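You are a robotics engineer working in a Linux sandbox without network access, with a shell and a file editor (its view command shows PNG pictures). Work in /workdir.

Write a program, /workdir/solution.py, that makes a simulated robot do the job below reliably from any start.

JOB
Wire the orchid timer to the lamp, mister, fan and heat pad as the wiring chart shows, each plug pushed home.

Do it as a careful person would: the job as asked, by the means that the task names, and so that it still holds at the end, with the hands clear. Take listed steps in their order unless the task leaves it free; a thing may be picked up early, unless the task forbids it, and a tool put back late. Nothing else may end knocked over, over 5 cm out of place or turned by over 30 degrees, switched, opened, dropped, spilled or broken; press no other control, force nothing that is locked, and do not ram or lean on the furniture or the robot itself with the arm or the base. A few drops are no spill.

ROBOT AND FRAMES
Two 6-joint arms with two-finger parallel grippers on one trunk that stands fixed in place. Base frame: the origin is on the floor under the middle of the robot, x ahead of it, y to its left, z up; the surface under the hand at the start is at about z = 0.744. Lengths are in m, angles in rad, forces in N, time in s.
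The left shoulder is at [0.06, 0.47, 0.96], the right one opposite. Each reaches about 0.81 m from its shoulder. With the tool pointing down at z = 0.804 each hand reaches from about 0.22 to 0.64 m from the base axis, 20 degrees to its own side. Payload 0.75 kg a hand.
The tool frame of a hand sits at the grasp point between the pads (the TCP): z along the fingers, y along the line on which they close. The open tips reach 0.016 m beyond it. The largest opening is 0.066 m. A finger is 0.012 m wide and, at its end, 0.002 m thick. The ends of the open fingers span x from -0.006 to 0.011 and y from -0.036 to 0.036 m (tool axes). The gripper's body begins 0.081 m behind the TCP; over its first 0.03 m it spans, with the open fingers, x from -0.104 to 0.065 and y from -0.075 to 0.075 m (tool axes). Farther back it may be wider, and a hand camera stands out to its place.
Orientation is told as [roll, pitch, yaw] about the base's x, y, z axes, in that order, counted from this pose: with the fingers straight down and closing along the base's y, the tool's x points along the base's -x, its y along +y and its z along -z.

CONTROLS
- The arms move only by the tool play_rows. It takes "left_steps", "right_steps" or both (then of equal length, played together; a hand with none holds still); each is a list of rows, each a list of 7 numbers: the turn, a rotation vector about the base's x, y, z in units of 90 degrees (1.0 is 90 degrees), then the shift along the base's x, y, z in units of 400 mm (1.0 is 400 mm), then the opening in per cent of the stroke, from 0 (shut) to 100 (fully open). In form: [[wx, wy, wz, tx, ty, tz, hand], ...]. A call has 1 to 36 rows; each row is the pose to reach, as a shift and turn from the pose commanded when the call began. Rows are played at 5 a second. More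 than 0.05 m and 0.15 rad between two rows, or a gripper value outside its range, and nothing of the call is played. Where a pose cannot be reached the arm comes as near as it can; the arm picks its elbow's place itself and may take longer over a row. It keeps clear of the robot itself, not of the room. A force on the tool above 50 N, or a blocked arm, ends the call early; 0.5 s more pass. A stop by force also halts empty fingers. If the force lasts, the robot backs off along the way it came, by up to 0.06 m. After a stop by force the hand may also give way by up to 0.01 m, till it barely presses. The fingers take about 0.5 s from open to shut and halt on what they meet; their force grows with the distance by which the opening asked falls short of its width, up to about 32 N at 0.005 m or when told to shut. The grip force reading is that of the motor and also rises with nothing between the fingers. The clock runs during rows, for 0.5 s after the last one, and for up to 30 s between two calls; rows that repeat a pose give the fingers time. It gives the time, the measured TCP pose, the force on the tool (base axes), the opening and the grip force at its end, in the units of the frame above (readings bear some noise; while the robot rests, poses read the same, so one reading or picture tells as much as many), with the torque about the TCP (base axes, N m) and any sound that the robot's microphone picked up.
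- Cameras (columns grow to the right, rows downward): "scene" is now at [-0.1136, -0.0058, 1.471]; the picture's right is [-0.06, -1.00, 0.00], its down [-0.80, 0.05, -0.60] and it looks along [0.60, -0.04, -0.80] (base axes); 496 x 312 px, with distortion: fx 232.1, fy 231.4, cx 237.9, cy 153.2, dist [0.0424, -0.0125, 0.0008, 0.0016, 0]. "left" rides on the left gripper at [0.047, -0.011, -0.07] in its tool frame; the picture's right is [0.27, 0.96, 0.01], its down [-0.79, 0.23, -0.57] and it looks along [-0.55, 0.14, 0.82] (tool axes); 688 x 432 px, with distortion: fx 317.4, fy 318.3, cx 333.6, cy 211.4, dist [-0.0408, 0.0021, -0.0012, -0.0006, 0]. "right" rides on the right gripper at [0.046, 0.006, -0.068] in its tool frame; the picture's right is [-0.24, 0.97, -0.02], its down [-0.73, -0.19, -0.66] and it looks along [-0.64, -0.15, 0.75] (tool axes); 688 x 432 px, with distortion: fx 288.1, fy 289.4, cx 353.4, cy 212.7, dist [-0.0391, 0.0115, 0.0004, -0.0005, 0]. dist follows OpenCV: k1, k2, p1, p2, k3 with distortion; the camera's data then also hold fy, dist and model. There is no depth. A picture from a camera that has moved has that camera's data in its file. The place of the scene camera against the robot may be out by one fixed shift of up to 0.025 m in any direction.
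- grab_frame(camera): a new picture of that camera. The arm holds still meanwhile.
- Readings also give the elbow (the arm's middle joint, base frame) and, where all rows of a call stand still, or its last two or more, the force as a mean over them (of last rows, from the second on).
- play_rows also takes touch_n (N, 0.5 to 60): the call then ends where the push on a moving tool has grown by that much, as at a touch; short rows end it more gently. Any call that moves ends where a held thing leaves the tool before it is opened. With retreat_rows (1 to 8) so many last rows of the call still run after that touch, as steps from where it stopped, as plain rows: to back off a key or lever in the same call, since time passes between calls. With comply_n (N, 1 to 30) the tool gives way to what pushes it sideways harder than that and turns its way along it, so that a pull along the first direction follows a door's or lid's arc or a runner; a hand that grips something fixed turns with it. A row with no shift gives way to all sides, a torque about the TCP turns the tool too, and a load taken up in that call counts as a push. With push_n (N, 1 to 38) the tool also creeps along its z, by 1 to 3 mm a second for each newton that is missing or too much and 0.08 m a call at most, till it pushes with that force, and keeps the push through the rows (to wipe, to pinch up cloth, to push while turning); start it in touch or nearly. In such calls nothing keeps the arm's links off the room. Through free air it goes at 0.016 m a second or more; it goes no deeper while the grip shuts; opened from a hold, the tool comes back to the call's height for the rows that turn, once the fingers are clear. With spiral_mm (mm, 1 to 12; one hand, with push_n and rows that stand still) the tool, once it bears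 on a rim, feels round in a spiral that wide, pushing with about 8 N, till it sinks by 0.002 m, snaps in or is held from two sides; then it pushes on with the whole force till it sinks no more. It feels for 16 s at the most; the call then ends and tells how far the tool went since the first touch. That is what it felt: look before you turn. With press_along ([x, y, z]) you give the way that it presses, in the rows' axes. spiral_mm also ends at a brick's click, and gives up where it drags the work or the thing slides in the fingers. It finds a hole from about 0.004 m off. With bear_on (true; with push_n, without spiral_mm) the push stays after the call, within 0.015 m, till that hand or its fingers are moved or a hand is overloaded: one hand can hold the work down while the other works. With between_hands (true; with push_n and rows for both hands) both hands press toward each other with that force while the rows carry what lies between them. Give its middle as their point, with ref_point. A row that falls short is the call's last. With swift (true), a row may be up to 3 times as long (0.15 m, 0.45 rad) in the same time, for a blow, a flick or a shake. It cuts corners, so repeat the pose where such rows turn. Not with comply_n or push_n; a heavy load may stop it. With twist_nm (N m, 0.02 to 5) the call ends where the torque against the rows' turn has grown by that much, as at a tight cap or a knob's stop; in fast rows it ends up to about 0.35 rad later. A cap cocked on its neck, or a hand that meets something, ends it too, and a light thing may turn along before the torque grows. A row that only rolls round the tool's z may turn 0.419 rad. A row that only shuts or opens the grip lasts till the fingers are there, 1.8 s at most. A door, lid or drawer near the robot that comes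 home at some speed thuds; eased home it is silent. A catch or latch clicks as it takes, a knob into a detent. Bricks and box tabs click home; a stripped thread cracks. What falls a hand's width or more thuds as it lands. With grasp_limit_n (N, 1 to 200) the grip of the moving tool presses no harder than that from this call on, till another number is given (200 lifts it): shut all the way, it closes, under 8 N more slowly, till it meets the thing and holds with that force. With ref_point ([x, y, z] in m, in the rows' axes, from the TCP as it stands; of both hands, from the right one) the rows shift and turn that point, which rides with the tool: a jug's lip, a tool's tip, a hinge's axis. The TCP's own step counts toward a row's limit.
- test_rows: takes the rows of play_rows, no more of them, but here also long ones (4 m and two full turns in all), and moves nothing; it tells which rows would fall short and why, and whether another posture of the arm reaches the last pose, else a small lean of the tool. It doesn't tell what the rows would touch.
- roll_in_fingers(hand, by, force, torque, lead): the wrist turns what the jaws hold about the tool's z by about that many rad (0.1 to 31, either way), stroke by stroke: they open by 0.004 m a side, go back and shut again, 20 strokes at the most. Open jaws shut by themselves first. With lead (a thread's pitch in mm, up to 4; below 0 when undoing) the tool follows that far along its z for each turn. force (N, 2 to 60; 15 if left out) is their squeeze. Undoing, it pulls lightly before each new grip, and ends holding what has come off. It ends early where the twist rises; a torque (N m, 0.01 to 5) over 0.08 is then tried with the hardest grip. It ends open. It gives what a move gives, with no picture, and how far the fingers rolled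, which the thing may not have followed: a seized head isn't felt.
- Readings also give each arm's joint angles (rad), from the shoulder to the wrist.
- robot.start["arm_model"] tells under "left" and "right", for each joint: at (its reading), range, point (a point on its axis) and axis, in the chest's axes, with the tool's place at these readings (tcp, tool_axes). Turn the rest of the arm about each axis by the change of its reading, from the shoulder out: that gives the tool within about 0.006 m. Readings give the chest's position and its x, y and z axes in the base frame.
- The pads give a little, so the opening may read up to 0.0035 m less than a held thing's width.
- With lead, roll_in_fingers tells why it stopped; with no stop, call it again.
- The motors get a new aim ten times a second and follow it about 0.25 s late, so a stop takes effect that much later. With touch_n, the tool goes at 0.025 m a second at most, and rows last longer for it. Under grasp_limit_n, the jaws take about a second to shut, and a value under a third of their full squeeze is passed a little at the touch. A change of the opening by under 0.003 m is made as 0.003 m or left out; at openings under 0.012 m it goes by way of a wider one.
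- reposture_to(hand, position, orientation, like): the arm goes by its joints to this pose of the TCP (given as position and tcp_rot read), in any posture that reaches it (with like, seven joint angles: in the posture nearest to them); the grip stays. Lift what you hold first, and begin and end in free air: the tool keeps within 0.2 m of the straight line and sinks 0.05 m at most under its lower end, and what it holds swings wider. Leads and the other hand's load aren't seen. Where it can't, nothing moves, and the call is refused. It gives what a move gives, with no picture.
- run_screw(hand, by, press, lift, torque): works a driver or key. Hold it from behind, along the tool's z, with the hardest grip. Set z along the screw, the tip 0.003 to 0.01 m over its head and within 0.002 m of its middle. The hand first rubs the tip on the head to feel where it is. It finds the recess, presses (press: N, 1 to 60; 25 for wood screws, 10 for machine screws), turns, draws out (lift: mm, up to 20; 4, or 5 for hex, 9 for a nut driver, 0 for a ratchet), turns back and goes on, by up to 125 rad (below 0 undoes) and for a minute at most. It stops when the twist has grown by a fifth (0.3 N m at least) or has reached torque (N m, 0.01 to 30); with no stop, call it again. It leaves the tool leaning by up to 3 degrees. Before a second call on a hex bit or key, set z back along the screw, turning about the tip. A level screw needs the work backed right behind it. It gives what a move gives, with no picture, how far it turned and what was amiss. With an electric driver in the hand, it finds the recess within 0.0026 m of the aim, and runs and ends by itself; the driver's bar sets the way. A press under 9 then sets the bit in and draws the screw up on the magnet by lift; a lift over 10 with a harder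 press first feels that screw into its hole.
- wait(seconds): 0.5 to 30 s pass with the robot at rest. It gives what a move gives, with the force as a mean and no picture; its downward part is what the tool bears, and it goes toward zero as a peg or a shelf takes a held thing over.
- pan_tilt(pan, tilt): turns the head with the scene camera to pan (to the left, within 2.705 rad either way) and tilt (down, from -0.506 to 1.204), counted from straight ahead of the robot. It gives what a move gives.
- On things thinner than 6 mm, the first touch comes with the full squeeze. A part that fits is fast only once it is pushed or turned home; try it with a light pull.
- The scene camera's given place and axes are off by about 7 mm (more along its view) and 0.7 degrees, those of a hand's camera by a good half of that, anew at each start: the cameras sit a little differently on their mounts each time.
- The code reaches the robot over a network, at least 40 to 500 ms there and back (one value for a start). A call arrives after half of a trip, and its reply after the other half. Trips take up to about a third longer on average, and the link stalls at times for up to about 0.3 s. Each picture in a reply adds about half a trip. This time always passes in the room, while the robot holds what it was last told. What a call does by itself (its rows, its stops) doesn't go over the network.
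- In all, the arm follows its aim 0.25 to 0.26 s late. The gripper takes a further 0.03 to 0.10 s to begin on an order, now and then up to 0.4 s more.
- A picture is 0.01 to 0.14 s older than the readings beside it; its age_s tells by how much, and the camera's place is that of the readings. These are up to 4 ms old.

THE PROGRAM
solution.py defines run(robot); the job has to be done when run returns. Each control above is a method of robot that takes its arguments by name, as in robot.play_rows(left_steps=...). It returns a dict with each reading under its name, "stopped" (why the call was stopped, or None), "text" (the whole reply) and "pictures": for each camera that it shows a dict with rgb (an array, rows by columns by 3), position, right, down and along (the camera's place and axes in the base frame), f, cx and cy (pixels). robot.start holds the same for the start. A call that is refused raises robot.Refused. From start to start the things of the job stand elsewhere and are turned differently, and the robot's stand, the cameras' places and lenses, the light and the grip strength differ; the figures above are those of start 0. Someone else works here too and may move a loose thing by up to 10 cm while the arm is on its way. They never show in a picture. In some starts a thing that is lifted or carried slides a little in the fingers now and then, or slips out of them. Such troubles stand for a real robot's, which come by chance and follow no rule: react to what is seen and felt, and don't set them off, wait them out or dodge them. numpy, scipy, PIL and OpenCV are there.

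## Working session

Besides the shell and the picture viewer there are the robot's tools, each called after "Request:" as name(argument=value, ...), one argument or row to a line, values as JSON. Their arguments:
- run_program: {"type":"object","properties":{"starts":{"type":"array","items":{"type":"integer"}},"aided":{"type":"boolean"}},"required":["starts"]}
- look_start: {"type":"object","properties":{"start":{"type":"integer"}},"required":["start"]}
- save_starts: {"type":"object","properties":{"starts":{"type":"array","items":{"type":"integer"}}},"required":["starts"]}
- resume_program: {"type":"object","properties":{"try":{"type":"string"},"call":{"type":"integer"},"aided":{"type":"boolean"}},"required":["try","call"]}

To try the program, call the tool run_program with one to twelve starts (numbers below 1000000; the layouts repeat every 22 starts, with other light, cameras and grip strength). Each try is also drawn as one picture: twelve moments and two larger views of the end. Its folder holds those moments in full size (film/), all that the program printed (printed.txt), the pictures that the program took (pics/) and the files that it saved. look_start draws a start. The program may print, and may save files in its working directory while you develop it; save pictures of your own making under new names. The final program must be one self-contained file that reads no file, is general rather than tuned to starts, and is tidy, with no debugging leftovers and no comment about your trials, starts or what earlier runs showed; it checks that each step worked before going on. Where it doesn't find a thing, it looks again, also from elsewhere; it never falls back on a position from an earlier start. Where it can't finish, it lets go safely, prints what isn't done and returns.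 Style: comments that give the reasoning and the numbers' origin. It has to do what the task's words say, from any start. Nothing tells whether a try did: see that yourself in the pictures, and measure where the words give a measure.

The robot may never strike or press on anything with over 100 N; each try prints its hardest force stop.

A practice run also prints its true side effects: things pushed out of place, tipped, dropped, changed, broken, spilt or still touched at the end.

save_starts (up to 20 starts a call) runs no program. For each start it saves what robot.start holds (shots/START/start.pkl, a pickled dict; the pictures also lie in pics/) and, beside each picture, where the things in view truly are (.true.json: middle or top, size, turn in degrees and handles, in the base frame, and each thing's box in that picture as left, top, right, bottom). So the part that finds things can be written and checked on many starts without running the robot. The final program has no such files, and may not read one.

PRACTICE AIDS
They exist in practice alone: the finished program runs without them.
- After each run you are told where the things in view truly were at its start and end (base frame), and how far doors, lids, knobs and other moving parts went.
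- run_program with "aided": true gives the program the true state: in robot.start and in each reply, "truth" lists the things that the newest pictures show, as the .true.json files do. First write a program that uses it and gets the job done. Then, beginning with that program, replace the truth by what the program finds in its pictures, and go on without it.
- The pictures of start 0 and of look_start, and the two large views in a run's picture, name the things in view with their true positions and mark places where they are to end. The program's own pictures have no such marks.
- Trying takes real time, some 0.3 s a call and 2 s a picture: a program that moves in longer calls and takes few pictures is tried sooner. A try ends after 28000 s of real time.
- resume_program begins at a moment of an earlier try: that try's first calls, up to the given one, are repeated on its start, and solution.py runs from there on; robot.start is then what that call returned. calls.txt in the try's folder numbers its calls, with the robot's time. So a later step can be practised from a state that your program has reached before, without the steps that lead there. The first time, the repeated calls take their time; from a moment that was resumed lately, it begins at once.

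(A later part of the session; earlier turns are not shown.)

View /workdir/view/a.png

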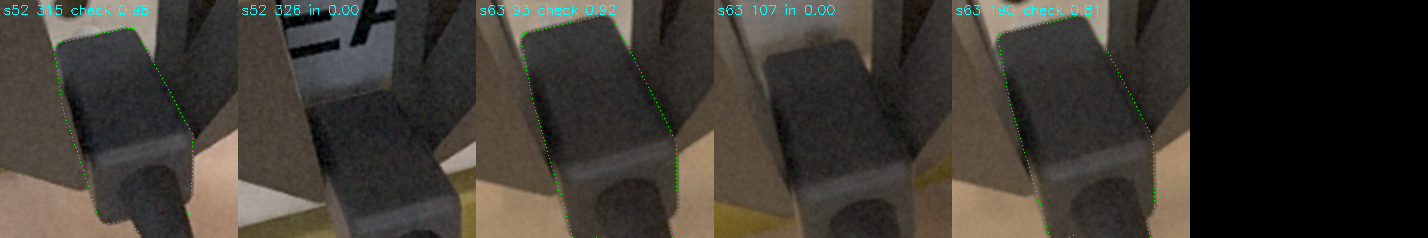

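```bash
cd /workdir && wc -l src/*.py && cat src/a_base.py && cat src/b_arm.py
```

```text
   126 src/a_base.py
   283 src/b_arm.py
   220 src/c_board.py
    56 src/c_chart.py
   331 src/d_leads.py
   106 src/e_close.py
   289 src/f_plan.py
   392 src/g_job.py
  1803 total
"""Wires the orchid timer to its four units, as the wiring chart shows.

Lengths are in m, angles in rad and forces in N. The sizes of the board, the
plugs and the fingers are nominal ones, measured in calibrated pictures; where
things are is always taken from the cameras.
"""
import collections
import functools
import itertools

import cv2
import numpy as np
from scipy import ndimage, optimize
from scipy.spatial import cKDTree
from scipy.spatial.transform import Rotation

DEG = np.pi / 180
X, Y, Z = range(3)
UP = np.array([0.0, 0.0, 1.0])


class Trouble(Exception):
    """A step that could not be done; the text says why."""


# ---------------------------------------------------------------- geometry

TOOL_DOWN = np.diag([-1.0, 1.0, -1.0])  # the tool's axes at roll = pitch = yaw = 0


def turn(axis, angle):
    """Rotation matrices about one of the axes X, Y and Z, one for each angle."""
    i, j = (axis + 1) % 3, (axis + 2) % 3
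    matrix = np.zeros(np.shape(angle) + (3, 3))
    matrix[..., axis, axis] = 1
    matrix[..., i, i] = matrix[..., j, j] = np.cos(angle)
    matrix[..., j, i], matrix[..., i, j] = np.sin(angle), -np.sin(angle)
    return matrix


def apply(axes, local):
    """Vectors given in these axes, expressed in the frame that the axes are given in."""
    return np.einsum("...ij,...j->...i", axes, local)


def unapply(axes, vectors):
    return np.einsum("...ij,...i->...j", axes, vectors)


def wrap(angle):
    return (angle + np.pi) % (2 * np.pi) - np.pi


def length(vectors):
    return np.linalg.norm(vectors, axis=-1)


def bearing(vectors):
    """The direction of vectors as seen from above."""
    return np.arctan2(vectors[..., Y], vectors[..., X])


def grid(*axes):
    """Every combination of the given values, one to a row."""
    return np.stack(np.meshgrid(*axes, indexing="ij"), -1).reshape(-1, len(axes))


def hand_axes(heading, tilt=0.0, lean=0.0):
    """Tool axes with the fingers closing across the heading. With tilt the
    fingers point forward, with lean the wrist stands to their left."""
    return turn(Z, heading) @ turn(X, -lean) @ turn(Y, -tilt) @ TOOL_DOWN


class Picture:
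    """An image together with the place and the lens of its camera."""

    def __init__(self, data):
        self.rgb = np.ascontiguousarray(data["rgb"], np.uint8)
        # The brightest channel: low for black things, but not for coloured ones.
        self.value = self.rgb.max(2).astype(np.float32)
        self.position = np.array(data["position"], float)
        self.axes = np.array([data["right"], data["down"], data["along"]], float).T
        self.focal = np.array([data["f"], data.get("fy", data["f"])], float)
        self.centre = np.array([data["cx"], data["cy"]], float)
        self.dist = np.array(data.get("dist", np.zeros(5)), float)
        self.size = np.array(self.value.shape[::-1])
        self.joints = None  # of the arm that carries the camera, as read
        self.free_view = None  # each pixel's distance from that arm's fingers

    def pixels(self, local):
        """Pixels of points in the camera's axes. Points behind the camera or
        far off its axis, where the lens model folds back, land outside."""
        flat = np.clip(local[..., :2] / np.maximum(local[..., 2:], 1e-4), -1.9, 1.9)
        x, y = flat[..., 0], flat[..., 1]
        k1, k2, p1, p2, _ = self.dist
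        r2 = np.minimum(x * x + y * y, 3.5)
        radial = 1 + k1 * r2 + k2 * r2 * r2
        return self.centre + self.focal * np.stack(
            [x * radial + 2 * p1 * x * y + p2 * (r2 + 2 * x * x),
             y * radial + 2 * p2 * x * y + p1 * (r2 + 2 * y * y)], -1)

    def project(self, points):
        return self.pixels((points - self.position) @ self.axes)

    def inside(self, pixels, margin=0):
        return np.all((pixels >= margin) & (pixels <= self.size - 1 - margin), -1)


def sample(image, pixels):
    """Bilinear values of a one-channel image at (column, row) places."""
    return ndimage.map_coordinates(image, [pixels[..., 1], pixels[..., 0]], order=1, mode="nearest")


def blur(image, sigma):
    return cv2.GaussianBlur(image.astype(np.float32), (0, 0), sigma)


def find_edges(image, pixels, normals, reach):
    """Where the image goes from dark to bright along each normal, within reach
    pixels, and by how much it brightens there."""
    steps = np.arange(-reach, reach + 0.1, 0.25)
    profiles = sample(image, pixels[:, None] + normals[:, None] * steps[:, None])
    weight = np.maximum(np.diff(profiles), 0) ** 3 + 1e-9
    offsets = weight @ (steps[1:] - 0.125) / weight.sum(1)
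    return pixels + normals * offsets[:, None], profiles[:, -1] - profiles[:, 0]


# ---------------------------------------------------------------- the arms

# Link lengths, and the crank of the upper arm, as the robot's arm model gives them.
UPPER_ARM, FOREARM, HAND, CRANK = 0.3059, 0.300, 0.1997, 0.196
FULL_OPENING = 0.066
# The box round the gripper's body that the task gives, the camera's front, and the open finger tips.
BODY_CORNERS = np.vstack([grid([-0.104, 0.065], [-0.075, 0.075], [-0.081, -0.111]), grid([0.07], [-0.035, 0.035], [-0.06])])
HAND_CORNERS = np.vstack([BODY_CORNERS, grid([0], [-0.036, 0.036], [0.016])])
# Each joint's stiffness in N m / rad, from the way the readings trail the commands under a load.
STIFFNESS = np.array([70.0, 290.0, 280.0, 75.0, 135.0, 30.0])


def comfortable(joints):
    """Within the joints' ranges, and well away from a straight elbow and a
    straight wrist, where the arm no longer follows its rows."""
    return np.all((joints > [-0.9, -1.0, 0.7, -2.0, 0.27, -2.9]) & (joints < [1.9, 1.15, 2.85, 2.0, 2.1, 2.9]), -1)


def finger_outline(opening, reach):
    """For each finger, five points of the tool frame along which the hand's
    camera sees its outline: down the outer edge, across the tip, and up the front edge."""
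    back, front = np.array([0.0087, opening / 2, 0.0153]), np.array([-0.0011, opening / 2, 0.0154])
    outer = back + [0, 0.0024, 0]
    finger = np.array([outer + reach * np.array([0.203, 0.428, -1]), outer, back,
                       front, front + reach * np.array([-0.352, 0.095, -1])])
    return np.array([finger, finger * [1, -1, 1]])


def hand_clearance(position, axes, opening, points):
    """How far the nearest of these points is from the hand, for each of its poses.
    The hand is taken as four convex pieces, and the gap between the fingers as solid."""
    x, y, z = np.moveaxis((points - position[..., None, :]) @ axes, -1, 0)
    height, aside = 0.016 - z, abs(y)
    fingers = [-height, -0.081 - z, 0.92 * (aside - opening / 2 - 0.0024 - 0.428 * height),
               0.94 * (-0.0015 - 0.352 * height - x), 0.98 * (x - 0.010 - 0.203 * height)]
    rail = [z + 0.077, -0.125 - z, aside - 0.075, abs(x) - 0.035]
    wrist = [z + 0.055, -0.22 - z, aside - 0.045, -0.035 - x, x - 0.07]  # with the camera
    bracket = [z + 0.081, -0.16 - z, aside - 0.025, -0.104 - x, x]
    return np.min([np.max(piece, 0) for piece in (fingers, rail, wrist, bracket)], (0, -1), initial=1.0)


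class Arm:
    """One arm with its gripper and camera. Joints are as read; poses are true
    ones, that is, corrected by the calibration."""

    def __init__(self, robot, name):
        self.robot, self.name = robot, name
        self.side = 1 if name == "left" else -1
        self.shoulder = np.array([0.06, 0.47 * self.side, 0.96])
        self.errors = np.zeros(18)  # six joint offsets, the camera's shift and turn, and the shoulder's
        self.camera_shift = np.zeros(3)
        self.trim = np.zeros((2, 6))  # what the leads were found to lack, for joints that fall and that rise
        self.sense = np.zeros(6)  # the way each joint last moved
        # High up at the arm's own side, out of the other arm's way and of the scene camera's view.
        self.rest = self.inverse(np.array([0.25, 0.44 * self.side, 1.07]), hand_axes(0.0))
        self.take(robot.start)
        self.aim = self.joints
        self.adrift = True  # whether the robot's commanded pose may differ from that aim
        self.opening = self.width
        self.lens = Picture(robot.start["pictures"][name])
        position, axes = self.forward(self.joints)
        self.mount_position = (self.lens.position - position) @ axes
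        self.mount_axes = axes.T @ self.lens.axes
        self.free_view = self.finger_distance(FULL_OPENING)

    # Kinematics: these take single postures or whole arrays of them.

    def forward(self, joints):
        q = np.moveaxis(joints, -1, 0)
        waist = turn(Z, -self.side * q[0])
        upper, fore = waist @ turn(Y, q[1] + CRANK), waist @ turn(Y, q[1] + q[2])
        axes = fore @ turn(Z, -self.side * q[3]) @ turn(Y, q[4]) @ turn(Z, -self.side * q[5])
        return self.shoulder + UPPER_ARM * upper[..., Z] + FOREARM * fore[..., Z] + HAND * axes[..., Z], axes

    def inverse(self, position, axes):
        """Joints with the elbow up; a pose out of reach comes out with the elbow straight."""
        x, y, z = np.moveaxis(position - HAND * axes[..., Z] - self.shoulder, -1, 0)
        span = np.clip(np.sqrt(x * x + y * y + z * z), 0.05, UPPER_ARM + FOREARM - 1e-6)
        waist, slope = np.arctan2(y, x), np.arctan2(np.hypot(x, y), z)
        upper = slope - np.arccos((UPPER_ARM ** 2 + span ** 2 - FOREARM ** 2) / (2 * UPPER_ARM * span))
        fore = slope + np.arccos((FOREARM ** 2 + span ** 2 - UPPER_ARM ** 2) / (2 * FOREARM * span))
        wrist = turn(Y, -fore) @ turn(Z, -waist) @ axes
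        return np.stack([-self.side * waist, upper - CRANK, fore - upper + CRANK,
                         -self.side * np.arctan2(wrist[..., Y, Z], wrist[..., X, Z]),
                         np.arctan2(length(wrist[..., :2, Z]), wrist[..., Z, Z]),
                         -self.side * np.arctan2(wrist[..., Z, Y], -wrist[..., Z, X])], -1)

    def joints_for(self, position, axes):
        slant = Rotation.from_rotvec(self.errors[15:]).as_matrix()
        return self.inverse(self.shoulder + (position - self.shoulder - self.errors[12:15]) @ slant, slant.T @ axes) - self.errors[:6]

    def pose(self, joints=None, errors=None):
        errors = self.errors if errors is None else errors
        position, axes = self.forward((self.joints if joints is None else joints) + errors[:6])
        slant = Rotation.from_rotvec(errors[15:]).as_matrix()
        return self.shoulder + errors[12:15] + (position - self.shoulder) @ slant.T, slant @ axes

    def point(self, local, joints=None):
        """Where a point of the tool frame is."""
        position, axes = self.pose(joints)
        return position + apply(axes, local)

    def bend(self, local, force):
        """How far the aims must lead the joints for a point of the tool to press with this force."""
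        slopes = (self.point(local, self.joints + 1e-5 * np.eye(6)) - self.point(local)) / 1e-5
        return slopes @ force / STIFFNESS

    # The camera.

    def camera_pose(self, joints, errors=None):
        errors = self.errors if errors is None else errors
        position, axes = self.pose(joints, errors)
        # The turn is about the finger tips, so it leaves them in place in the picture.
        tips, slant = np.array([0.004, 0, 0.010]), Rotation.from_rotvec(errors[9:12]).as_matrix()
        mount = tips + slant @ (self.mount_position + errors[6:9] - tips)
        return position + axes @ mount, axes @ slant @ self.mount_axes

    def would_see(self, joints, points, errors=None):
        position, axes = self.camera_pose(joints, errors)
        return self.lens.pixels(unapply(axes, points - position))

    def tool_pixels(self, local):
        """Where points of the tool frame show in the hand's pictures."""
        return self.lens.pixels((local - self.mount_position - self.camera_shift) @ self.mount_axes)

    def place(self, picture):
        """Gives the picture its camera's true pose, by the present calibration."""
        picture.position, picture.axes = self.camera_pose(picture.joints)
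        return picture

    def look(self):
        picture = Picture(self.robot.grab_frame(camera=self.name)["pictures"][self.name])
        axes = picture.axes @ self.mount_axes.T
        picture.joints = self.inverse(picture.position - axes @ self.mount_position, axes)
        picture.free_view = self.finger_distance(self.width)
        picture.call = LOG[0]  #DEV
        return self.place(picture)

    def finger_distance(self, opening):
        """For each pixel, how far it is from the fingers and the picture's rim."""
        free = np.zeros(self.lens.value.shape, np.uint8)
        free[1:-1, 1:-1] = 1
        for sign, *outlines in zip((1, -1), *(finger_outline(opening, reach) for reach in (0.03, 0.06, 0.08))):
            pixels = self.tool_pixels(np.vstack(outlines + [[0, 0.07 * sign, -0.075]]))
            cv2.fillConvexPoly(free, cv2.convexHull(pixels.astype(np.int32)), 0)
        return cv2.distanceTransform(free, cv2.DIST_L2, 5)

    def unmasked(self, pixels, margin):
        return sample(self.free_view, pixels) > margin

    def find_fingers(self, pictures):
        """Measures the camera's shift on its bracket by the outline of the open
        fingers, the only thing that stays sharp in the mean of different views."""
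        image = blur(np.mean([picture.value for picture in pictures], 0), 0.7)
        self.camera_shift = np.zeros(3)
        outline = finger_outline(FULL_OPENING, 0.03)
        starts, ends = outline[:, (0, 2, 3), None], outline[:, (1, 3, 4), None]
        points = starts + np.linspace(0.15, 0.85, 10)[:, None] * (ends - starts)
        along = self.tool_pixels(points + 0.01 * (ends - starts)) - self.tool_pixels(points)
        along[1] *= -1
        normals = (along[..., ::-1] * [-1, 1] / length(along)[..., None]).reshape(-1, 2)
        points = points.reshape(-1, 3)
        across = np.arange(-0.009, 0.0091, 0.0008)
        shifts = grid(across, across, np.arange(-0.012, 0.0121, 0.003)) @ self.mount_axes.T
        pixels = self.tool_pixels(points - shifts[:, None])
        contrast = np.log((sample(image, pixels + 3 * normals) + 10) / (sample(image, pixels - 3 * normals) + 10))
        fit = np.r_[1000 * shifts[np.minimum(contrast, 0.8).mean(1).argmax()], 0]
        for _ in range(3):
            edges = find_edges(image, self.tool_pixels(points - fit[:3] / 1000), normals, 4)[0]
            # The fourth unknown is how many pixels glare eats off every dark edge.
            fit = optimize.least_squares(
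                lambda f: ((self.tool_pixels(points - f[:3] / 1000) - edges) * normals).sum(1) - f[3],
                fit, loss="cauchy", f_scale=0.5).x
        self.camera_shift = fit[:3] / 1000
        self.glare = fit[3]
        self.free_view = self.finger_distance(FULL_OPENING)
        # The leads catch more light than the fingers do.
        self.black = 1.5 * np.median(pictures[0].rgb[self.free_view == 0], 0)

    def darkness(self, picture, distance):
        """For each pixel, how far it is from the colour of its surroundings toward
        black: 0 on the table, 1 on a lead. Patches over 5 cm wide count as surroundings."""
        span = int(0.025 * picture.focal[0] / distance) * 2 + 1
        ground = cv2.morphologyEx(blur(picture.rgb, 1), cv2.MORPH_CLOSE, np.ones((span, span), np.uint8))
        depth = np.maximum(ground - self.black, 0)
        return ((ground - picture.rgb) * depth).sum(2) / ((depth * depth).sum(2) + 500)

    # Motion.

    def take(self, reply):
        axes = Rotation.from_euler("xyz", reply[self.name + "_tcp_rot"]).as_matrix() @ TOOL_DOWN
        self.joints = self.inverse(np.array(reply[self.name + "_position"]), axes)
        self.force = np.array(reply[self.name + "_ft_force"])
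        self.width = reply[self.name + "_width"]

    def call(self, control, **arguments):
        try:
            reply = control(**arguments)
        except self.robot.Refused as refusal:
            raise Trouble(f"a move of the {self.name} arm was refused: {refusal}") from refusal
        self.take(reply)
        return reply

    def play(self, aims):
        """Plays joint aims as rows, and returns the reply."""
        position, axes = self.forward(self.aim)
        positions, all_axes = self.forward(np.array(aims))
        rows = np.c_[Rotation.from_matrix(all_axes @ axes.T).as_rotvec() / (np.pi / 2), (positions - position) / 0.4,
                     np.full(len(aims), min(100.0, 100 * self.opening / FULL_OPENING))]
        reply = self.call(self.robot.play_rows, **{self.name + "_steps": rows.tolist()})
        self.aim = self.joints if reply["stopped"] else aims[-1]
        self.adrift |= bool(reply["stopped"])
        return reply

    def lead(self, joints, sense):
        """By how much the aim must lead joints that move in this sense: by their sag
        and their friction. At shoulder and elbow both grow with the weight's lever."""
        position, axes = self.forward(joints)
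        hand = length((position - 0.12 * axes[:, Z] - self.shoulder)[:2])
        elbow = UPPER_ARM * np.sin(joints[1] + CRANK)
        lever = np.array([0, 0.6 * hand + 0.4 * elbow, hand - elbow, 0, 0, 0])
        friction = [0.0027, 0.0039, 0.0024, 0.0025, 0.003, 0.0015] + lever * [0, 0.030, 0.0185, 0, 0, 0]
        trim = (self.trim[0] * (1 - sense) + self.trim[1] * (1 + sense)) / 2
        return lever * [0, -0.054, -0.027, 0, 0, 0] + sense * friction + trim

    def anchor(self):
        """Rows count from the commanded pose, which is known only to a centimetre or two
        at the start and after a stop. A posture call, here at the rest, sets it exactly."""
        self.aim, self.adrift = self.rest + self.lead(self.rest, 0), False
        position, axes = self.forward(self.aim)
        self.call(self.robot.reposture_to, hand=self.name, position=position.tolist(), like=np.insert(self.aim, 2, 0).tolist(),
                  orientation=Rotation.from_matrix(axes @ TOOL_DOWN).as_euler("xyz").tolist())

    def path(self, origin, goal, speed):
        """Joints for each row of an eased move. The tool goes straight and turns as
        it would if the joints moved evenly, which keeps the wrist from straightening."""
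        start, end = self.forward(origin)[0], self.forward(goal)[0]
        for count in itertools.count(2):
            share = np.linspace(0, 1, count + 1)[:, None]
            share = share * share * (3 - 2 * share)
            even = origin + share * (goal - origin)
            straight = self.inverse(start + share * (end - start), self.forward(even)[1])
            path = straight if np.all(comfortable(straight) >= comfortable(even)) else even
            positions, axes = self.forward(path)
            turns = Rotation.from_matrix(axes[1:] @ axes[:-1].transpose(0, 2, 1)).magnitude()
            if length(np.diff(positions, axis=0)).max() < 0.2 * speed and turns.max() < 0.12 and abs(np.diff(path, axis=0)).max() < 0.2:
                return path

    def aim_for(self, before, joints):
        """The aim that takes the joints on from one posture to the next."""
        self.sense = np.clip(self.sense + (joints - before) / 0.0008, -1, 1)
        return joints + self.lead(joints, self.sense)

    def go(self, goal, speed=0.16):
        path = self.path(self.joints, goal, speed)
        aims = [self.aim_for(before, joints) for before, joints in zip(path, path[1:])]
        for first in range(0, len(aims), 36):
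            reply = self.play(aims[first:first + 36])
            if reply["stopped"]:
                raise Trouble(f"the {self.name} arm was stopped: {reply['stopped']}")
        MOVES.append((self.name, path[0], goal, self.sense, self.aim, self.joints, len(aims), LOG[0]))  #DEV

    def move(self, position, axes, speed=0.16):
        self.go(self.joints_for(position, axes), speed)

    def settle(self, position, axes, tolerance):
        """Moves gently to a pose in free air, and again while the readings miss it."""
        goal = self.joints_for(position, axes)
        for _ in range(5):
            self.go(goal, 0.06)
            self.trim += 0.3 * np.clip(goal - self.joints, -0.006, 0.006) * [self.sense == -1, self.sense == 1]
            if length(self.pose()[0] - position) < tolerance:
                break

    def grip(self, opening):
        self.opening = opening
        self.play([self.aim] * 3)


MOVES = []  #DEV
NOTES = []  #DEV
def note(kind, **k): NOTES.append((LOG[0], kind, k))  #DEV
```

```bash
cd /workdir && cat src/g_job.py
```

```text
# ---------------------------------------------------------------- a held plug at its port

class Plugging:
    """Works a held plug into a port, or out of it. Places are those of the pin's tip,
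    counted from the port's mouth along the board's axes."""

    def __init__(self, arm, hold, board, port, lean):
        self.arm, self.hold, self.board, self.lean = arm, hold, board, lean
        self.mouth = board.to_base(board.ports[port])
        self.tip = np.array([PIN_TIP * board.scale, 0, 0])
        self.steer = np.zeros(3)  # the sideways force that keeps the pin on its line
        self.snapped = False

    def tool_pose(self, *place):
        return self.hold.tool_pose(self.mouth + self.board.axes @ (place - self.tip), self.board.axes @ turn(X, -self.lean))

    def pin(self):
        return (self.arm.point(self.hold.point(self.tip)) - self.mouth) @ self.board.axes

    def play(self, aim, rows):
        """Goes over to a new aim, listening for the plug. Tells whether the arm got through."""
        reply = self.arm.play(np.linspace(self.arm.aim, aim, rows + 1)[1:])
        self.snapped |= "snap" in reply["text"] or "click" in reply["text"]
        return not reply["stopped"]

    def press(self, force, line, advance=0.002):
        """Presses along the port's axis, with the pin on this line. Aiming deeper would not do:
        the joints differ so in stiffness that the force would point far off the axis. So each
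        joint is led by just what its share of the force takes."""
        arm, point = self.arm, self.hold.point(self.tip)
        self.steer[1:] = np.clip(self.steer[1:] + (line - self.pin()[1:]) * [300, 500], -4, 4)
        aim = arm.aim_for(arm.joints, arm.joints_for(*self.tool_pose(self.pin()[X] + advance, *line)))
        # An arm that trails its aim by 0.08 m counts as blocked. Short of that, the force
        # is turned toward the line from the shoulder, along which the arm is stiff.
        forces = self.steer + force * grid([1], -arm.side * np.arange(0, 0.8, 0.02), [0])
        aims = aim + np.array([arm.bend(point, self.board.axes @ each) for each in forces])
        through = self.play(aims[np.maximum(length(arm.pose(aims)[0] - arm.pose()[0]), 0.07).argmin()], 2)
        note("push", arm=arm.name, force=force, tip=self.pin(), felt=arm.force @ self.board.axes, lag=arm.aim - arm.joints, steer=self.steer.copy(), offset=line)  #DEV
        return through

    def ease(self):
        self.play(self.arm.joints + self.arm.lead(self.arm.joints, 0), 5)
        note("ease", tip=self.pin(), felt=self.arm.force @ self.board.axes)  #DEV

    def find_mouth(self):
        """Brings the pin up lightly and, if it bears on the housing, feels round
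        in a spiral till it sinks in. Returns the line on which it did, or None."""
        self.arm.settle(*self.tool_pose(-0.003, 0, 0), 0.002)
        for count in range(22):
            line = 0.0007 * np.sqrt(max(count - 4, 0)) * np.array([np.cos(2.4 * count), np.sin(2.4 * count)])
            self.press(min(count, 5), line)
            if self.pin()[X] > 0.002:
                return line
        return None

    def push_home(self):
        """Pushes harder and harder till the plug snaps in, which takes some 20 N. It stops
        short of the arm's force limit, and where the plug is seen to slip in the fingers."""
        line = self.find_mouth()
        for force in range(7, 41, 3) if line is not None else ():
            if (self.snapped or length(self.pin()[1:]) > 0.005 or self.pin()[X] > 0.015
                    or length(self.arm.force) > 46 or not self.press(force, line)):
                break
        if not self.snapped: note("in", call=self.arm.look().call)  #DEV
        self.ease()

    def back_out(self):
        """Pulls harder and harder till the pin is free; in small steps, as the arm springs back when it is."""
        for force in range(0, 30, 2):
            if self.pin()[X] < 0.001 or not self.press(-force, self.pin()[1:], -0.002):
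                break
        self.arm.move(*self.tool_pose(min(self.pin()[X], -0.015), 0, 0), 0.05)


# ---------------------------------------------------------------- the job

class Job:
    def __init__(self, robot):
        self.robot = robot
        self.arms = [Arm(robot, name) for name in ("left", "right")]
        self.board = self.wiring = self.views = None
        self.plugs = []  # as last seen, or as last left
        self.wired = []  # the plugs of finished leads, as they were when finished
        self.snapped = {}  # the ports in which a plug was heard to snap home, with its lean

    # Getting about.

    def solids(self):
        platform = grid([PLATFORM_EDGE], np.arange(-0.6, 0.6, 0.01), [0.84])
        return np.vstack([platform, board_solids(self.board)]) if self.board else platform

    def travel(self, arm, goal, speed=0.16):
        """Takes an arm to these joints, with a detour toward the robot if the straight
        way passes close to something. The other arm makes way first."""
        for other in self.arms:
            if other is not arm and goal is not arm.rest:
                self.park(other)
        solids = self.solids()

        def clearances(way):
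            path = np.vstack([arm.path(a, b, 0.15) for a, b in zip([arm.joints] + way, way)])
            return hand_clearance(*arm.pose(path), arm.opening, solids)

        way, direct = [goal], clearances([goal])
        enough = min(0.02, direct[0] - 0.002, direct[-1] - 0.002)
        if direct.min() < enough:
            position, axes = arm.forward((arm.joints + goal) / 2)
            detours = arm.inverse(position + grid([0, -0.05, -0.1, -0.15], [0], [0, 0.04]), axes)
            way = max([way] + [[detour, goal] for detour in detours[comfortable(detours)]],
                      key=lambda way: min(clearances(way).min(), enough))
            note("detour", room=clearances(way).min(), direct=direct.min(), enough=enough)  #DEV
        for posture in way:
            arm.go(posture, speed)

    def park(self, arm):
        if abs(arm.joints - arm.rest).max() > 0.1:
            self.travel(arm, arm.rest)
        if arm.adrift:
            arm.anchor()

    def look_from(self, arm, joints):
        arm.opening = FULL_OPENING
        if arm.adrift:
            self.park(arm)
        self.travel(arm, joints)
        return arm.look()

    # Finding things.

    def scene_views(self):
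        """Pictures from the head: as it stands, and then turned this way and that."""
        for pose in (None, (0.0, 0.8), (0.25, 0.95), (-0.25, 0.95), (0.0, 0.6)):
            if pose:
                self.robot.pan_tilt(pan=pose[0], tilt=pose[1])
            yield Picture(self.robot.grab_frame(camera="scene")["pictures"]["scene"])

    def calibrate(self, rough):
        """Calibrates both arms on the ports of a board that is roughly known. Tells whether that worked."""
        calibration = Calibration(rough, self.arms)
        self.board = rough
        for arm in self.arms:
            pictures, used = [], 0
            while used < 8:
                views = calibration.telling_views(arm, [picture.joints for picture in pictures], 3)
                if not views or len(pictures) >= 18:
                    self.park(arm)
                    return False
                pictures += [self.look_from(arm, joints) for joints in views]
                arm.find_fingers(pictures)
                used = calibration.fit(arm, pictures)
                self.board = calibration.board
        return True

    def chart_views(self, scene):
        yield scene
        for arm in self.arms:
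            yield self.look_from(arm, chart_view(arm, self.board))
            self.park(arm)
        yield from self.scene_views()

    def get_bearings(self):
        for arm in self.arms:
            self.park(arm)
        for scene in self.scene_views():
            rough = find_board(scene)
            if rough and self.calibrate(rough):
                break
        else:
            raise Trouble("the timer and its ports were not found")
        self.wiring = next(filter(None, (read_chart(picture, self.board) for picture in self.chart_views(scene))), None)
        if not self.wiring:
            raise Trouble("the wiring chart could not be read")
        self.views = survey_views(self.arms, self.board)
        note("cal", board=self.board.values, arms=[(a.errors, a.camera_shift, a.glare, a.black) for a in self.arms], wiring=self.wiring)  #DEV

    def look_at(self, plug, arms, holds):
        """A picture of a plug from a little above and aside of where one of
        these arms would have one of these holds on it. Returns the arm as well."""
        views, solids = [], self.solids()
        for arm, hold in itertools.product(arms, holds):
            position, axes = hold.tool_pose(plug.centre, plug.axes)
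            places = position + 0.02 * UP + grid([0, 0.015, 0.03], [-0.045, -0.025, 0, 0.025, 0.045], [-0.045]) @ axes.T
            joints = arm.joints_for(places, axes)
            ends = arm.would_see(joints[:, None], plug.to_base(grid([TAIL, 0, PIN_TIP], [0], [0])))
            merit = (10 * comfortable(joints) + 300 * np.minimum(hand_clearance(places, axes, FULL_OPENING, solids), 0.012)
                     + np.minimum(sample(arm.free_view, ends).min(1) / 30, 1) + 20 * abs(plug.to_plug(places)[:, Y]))
            views += [(value + 0.2 * np.random.random(), arm, posture) for value, posture in zip(merit, joints)]
        _, arm, joints = max(views, key=lambda view: view[0])
        return arm, self.look_from(arm, joints)

    def gap(self, plug):
        """How far a plug in its port is seen to stand out; infinite if there is none."""
        arm, picture = self.look_at(plug_in(self.board, plug.port), self.arms, map(hold_at, TILTS[6::3]))
        pose, share = fit_plug(arm, [picture], Pose(plug.centre, plug.axes),
                               np.diag([0.004, 0.0005, 0.0005, 0.2, 0.08, 0.05]), self.board.scale)
        note("home", arm=arm.name, port=plug.port, call=picture.call, gap=-plug.to_plug(pose.centre)[X], share=share, centre=pose.centre, axes=pose.axes)  #DEV
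        return -plug.to_plug(pose.centre)[X] if share > 0.45 else np.inf

    def survey(self, thorough):
        """Looks the table over. Ports that do not look as they were left get a close look; in a
        thorough survey all filled ones do. Returns the survey and the plugs that are in but not home."""
        # The arm that is already out looks first.
        order = sorted(self.views, key=lambda view: -abs(view[0].joints - view[0].rest).max())
        survey = Survey(self.board, [(arm, self.look_from(arm, joints)) for arm, joints in order])
        seated = []
        for port in range(len(PORTS)):
            plug = plug_in(self.board, port, self.snapped.get(port, 0.0))
            filled = port in self.snapped
            if (filled and thorough) or survey.shows(plug) != filled:
                gap = self.gap(plug)
                filled = gap < np.inf
                # The close look is good to about 2 mm.
                if gap > 0.004:
                    self.snapped.pop(port, None)
            if filled:
                seated.append(plug)
        # A lead that was surely wired right stays in mind, even if one survey makes something else of it.
        self.wired = [plug for plug in self.plugs + self.wired if plug.certainty > SURE
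                      and {plug.port, plug.mate.port} in map(set, self.wiring) and {plug.port, plug.mate.port} <= set(self.snapped)]
        survey.pair_up(seated, self.plugs + self.wired)
        self.plugs = survey.plugs
        note("survey", views=[(a.name, p.call) for (a, _), p in zip(order, survey.pictures)], plugs=[(p.centre, p.heading, p.port, self.plugs.index(p.mate), p.certainty, p.cable, p.doubt, p.lean, p.sight) for p in self.plugs])  #DEV
        return survey, [plug for plug in seated if plug.port not in self.snapped]

    # Handling a plug.

    def locate(self, arm, plug, pictures):
        """Takes a plug's pose from close pictures. Its cable may hold it nose down, or another one prop it up."""
        spread = np.diag([0.003, 0.003, 0, 0.2, 0.25, 0.12])
        spread[Z, :3] = 0.006 * plug.sight @ plug.axes
        pose, share = fit_plug(arm, pictures, Pose(plug.centre, plug.axes), spread, self.board.scale)
        note("fit", arm=arm.name, centre=pose.centre, axes=pose.axes, share=share, calls=[p.call for p in pictures])  #DEV
        if share < 0.45:
            raise Trouble("a plug was not where it had been seen")
        plug.centre, (plug.heading, plug.pitch) = pose.centre, pose.angles()

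    def pick(self, arm, plug, hold, pictures):
        """Takes a plug, closing in on it by sight. Returns the hold that it got."""
        position, axes = hold.tool_pose(plug.centre, plug.axes)
        if abs(arm.joints_for(position, axes) - arm.joints).max() > 0.6:
            self.travel(arm, arm.joints_for(position + 0.05 * UP, axes))
        arm.opening = NARROW
        for height in (0.018, 0.002):
            arm.settle(*hold.tool_pose(plug.centre + height * UP, plug.axes), 0.0015)
            pictures.append(arm.look())
            self.locate(arm, plug, pictures)
        arm.move(*hold.tool_pose(plug.centre - 0.001 * UP, plug.axes))
        arm.grip(0)
        if not 0.009 < arm.width < 0.0185:
            raise Trouble("the fingers did not close on the plug alone")
        hold = Pose(plug.centre, plug.axes).in_tool(*arm.pose())
        # The pads have centred the plug and squared it up.
        along = hold.axes[:, X] * [1, 0, 1] / length(hold.axes[::2, X])
        across = [0, np.sign(hold.axes[Y, Y]), 0]
        note("hold", arm=arm.name, centre=hold.centre, axes=hold.axes, width=arm.width)  #DEV
        return Pose(hold.centre * [1, 0, 1], np.array([along, across, np.cross(along, across)]).T)

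    def drag(self, step):
        """Draws a plug along the table by its cable, with the fingers passing just over the other leads."""
        arm = step.arm
        (start, start_axes), (end, end_axes) = (step.hold.tool_pose(place.centre, place.axes) for place in (step.grasp, step.spot))
        arm.opening = NARROW
        self.travel(arm, arm.joints_for(start + 0.05 * UP, start_axes))
        arm.settle(start + 0.012 * UP, start_axes, 0.002)
        arm.move(start - 0.0005 * UP, start_axes, 0.06)
        # On the 4 mm cable this is a grip of some 4 N, too light to tear it.
        arm.grip(0.0025)
        note("pinch", arm=arm.name, width=arm.width, call=arm.look().call)  #DEV
        if arm.width > 0.0065:
            raise Trouble("the fingers did not close on the cable alone")
        arm.move(start + 0.016 * UP, start_axes, 0.06)
        arm.move(end + 0.016 * UP, end_axes, 0.06)
        arm.move(end + 0.002 * UP, end_axes, 0.06)

    def rise(self, arm):
        position, axes = arm.pose()
        arm.move(position + 0.025 * (UP - axes[:, Z]), axes, 0.1)

    def check_hold(self, arm, hold):
        """The hold as the hand's camera shows it. Between the pads a plug can slide and pitch."""
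        picture = arm.look()
        # A plug that its twisted cable had stood on edge is held across its corners, 17 mm wide instead of 12.
        roll = np.r_[0, 0, 0, np.pi / 4 * (arm.width > 0.0145), 0, 0]
        pose, share = fit_plug(arm, [picture], hold.moved(roll).in_base(*arm.pose(picture.joints)),
                               np.diag([0.003, 0.0003, 0.002, 0.005, 0.12, 0.005]), self.board.scale)
        seen = pose.in_tool(*arm.pose(picture.joints))  #DEV
        note("check", arm=arm.name, call=picture.call, before=(hold.centre, hold.axes), centre=seen.centre, axes=seen.axes, share=share)  #DEV
        if share < 0.45 or arm.width < 0.009:
            raise Trouble("a plug slipped in the fingers")
        return pose.moved(-roll).in_tool(*arm.pose(picture.joints))

    def lay_down(self, step):
        position, axes = step.hold.tool_pose(step.spot.centre, step.spot.axes)
        self.travel(step.arm, step.arm.joints_for(position + 0.045 * UP, axes), 0.12)
        step.arm.move(position + 0.002 * UP, axes, 0.06)
        step.plug.centre, step.plug.heading = step.spot.centre, step.spot.heading

    def seat(self, planner, step, hold):
        arm, plug = step.arm, step.plug
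        for _ in range(3):
            plugging = Plugging(arm, hold, self.board, step.port, planner.lean_for(arm, hold, step.port))
            self.travel(arm, arm.joints_for(*plugging.tool_pose(-0.03, 0, 0.025)), 0.12)
            arm.settle(*plugging.tool_pose(-0.012, 0, 0), 0.002)
            note("front", arm=arm.name, port=step.port, tilt=np.arctan2(hold.axes[Z, X], -hold.axes[X, X]), lean=plugging.lean)  #DEV
            before = plugging.pin()
            hold = plugging.hold = self.check_hold(arm, hold)
            if length(plugging.pin() - before) < 0.003:
                break
        plugging.push_home()
        if not plugging.snapped:
            plugging.back_out()
            raise Trouble("a plug did not snap home")
        self.snapped[step.port] = plugging.lean
        plug.centre, plug.heading, plug.port = plug_in(self.board, step.port).centre, self.board.heading, step.port

    def carry(self, planner, step, pictures):
        arm, plug = step.arm, step.plug
        hold = self.pick(arm, plug, step.hold, pictures)
        if plug.port is not None:
            self.snapped.pop(plug.port, None)
            Plugging(arm, hold, self.board, plug.port, plug.lean).back_out()
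            plug.port = None
        try:
            self.rise(arm)
            if step.direct:
                self.seat(planner, step, hold)
        finally:
            if plug.port is None and arm.width > 0.001:
                self.lay_down(step)

    def carry_out(self, planner, step):
        """Whatever happens, it ends with the plug set down and the fingers clear of it."""
        arm, plug, pictures = step.arm, step.plug, []
        if step.grasp is plug:
            pictures.append(self.look_at(plug, [arm], [step.hold])[1])
            self.locate(arm, plug, pictures)
            step = planner.amended(step)
        print(LOG[0], arm.name[0], step.port if step.direct else "pull" if plug.port is not None else "shift" if step.grasp is plug else "drag", end="; ")  #DEV
        note("step", arm=arm.name, port=step.port, direct=step.direct, plug=(plug.centre, plug.heading, plug.port), grasp=step.grasp.centre, spot=(step.spot.centre, step.spot.heading), cost=step.cost)  #DEV
        try:
            if step.grasp is plug:
                self.carry(planner, step, pictures)
            else:
                self.drag(step)
        finally:
            if arm.opening < NARROW:
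                arm.grip(NARROW)
            if arm.opening == NARROW:
                self.rise(arm)

    def work(self):
        """Looks, does one step, and looks again, until all plugs are seen to be home and rightly paired."""
        self.get_bearings()
        stalls, most = 0, -1
        while stalls < 12:
            stalls, most = (0, len(self.snapped)) if len(self.snapped) > most else (stalls + 0.5, most)
            if stalls > 1:
                self.views = survey_views(self.arms, self.board)
            try:
                survey, faulty = self.survey(thorough=stalls >= 2 or len(self.snapped) == len(PORTS))
                planner = Planner(survey, self.arms, self.solids(), self.wiring, stalls)
                faulty += planner.miswired()
                if len(self.snapped) == len(PORTS) and not faulty:
                    return
                self.carry_out(planner, planner.next_step(faulty))
            except Trouble as trouble:
                stalls += 0.5
                print(f"Looking again: {trouble}.")
                note("trouble", text=str(trouble))  #DEV
        raise Trouble("over a dozen steps in a row got no further")

    def withdraw(self):
        """Takes both hands clear, with a second try for an arm that is stopped on its way."""
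        for arm in 2 * self.arms:
            try:
                self.park(arm)
            except Trouble as trouble:
                print(f"Not yet clear: {trouble}.")


def run(robot):
    job = Job(robot)
    try:
        job.work()
        print("All eight plugs are home, as the chart shows.")
    except Trouble as trouble:
        undone = [name for port, name in enumerate(PORT_NAMES) if port not in job.snapped]
        print(f"Not finished: {trouble}. Still without a plug that is home: {', '.join(undone) or 'no port, but the pairing is in doubt'}.")
    finally:
        job.withdraw()
```

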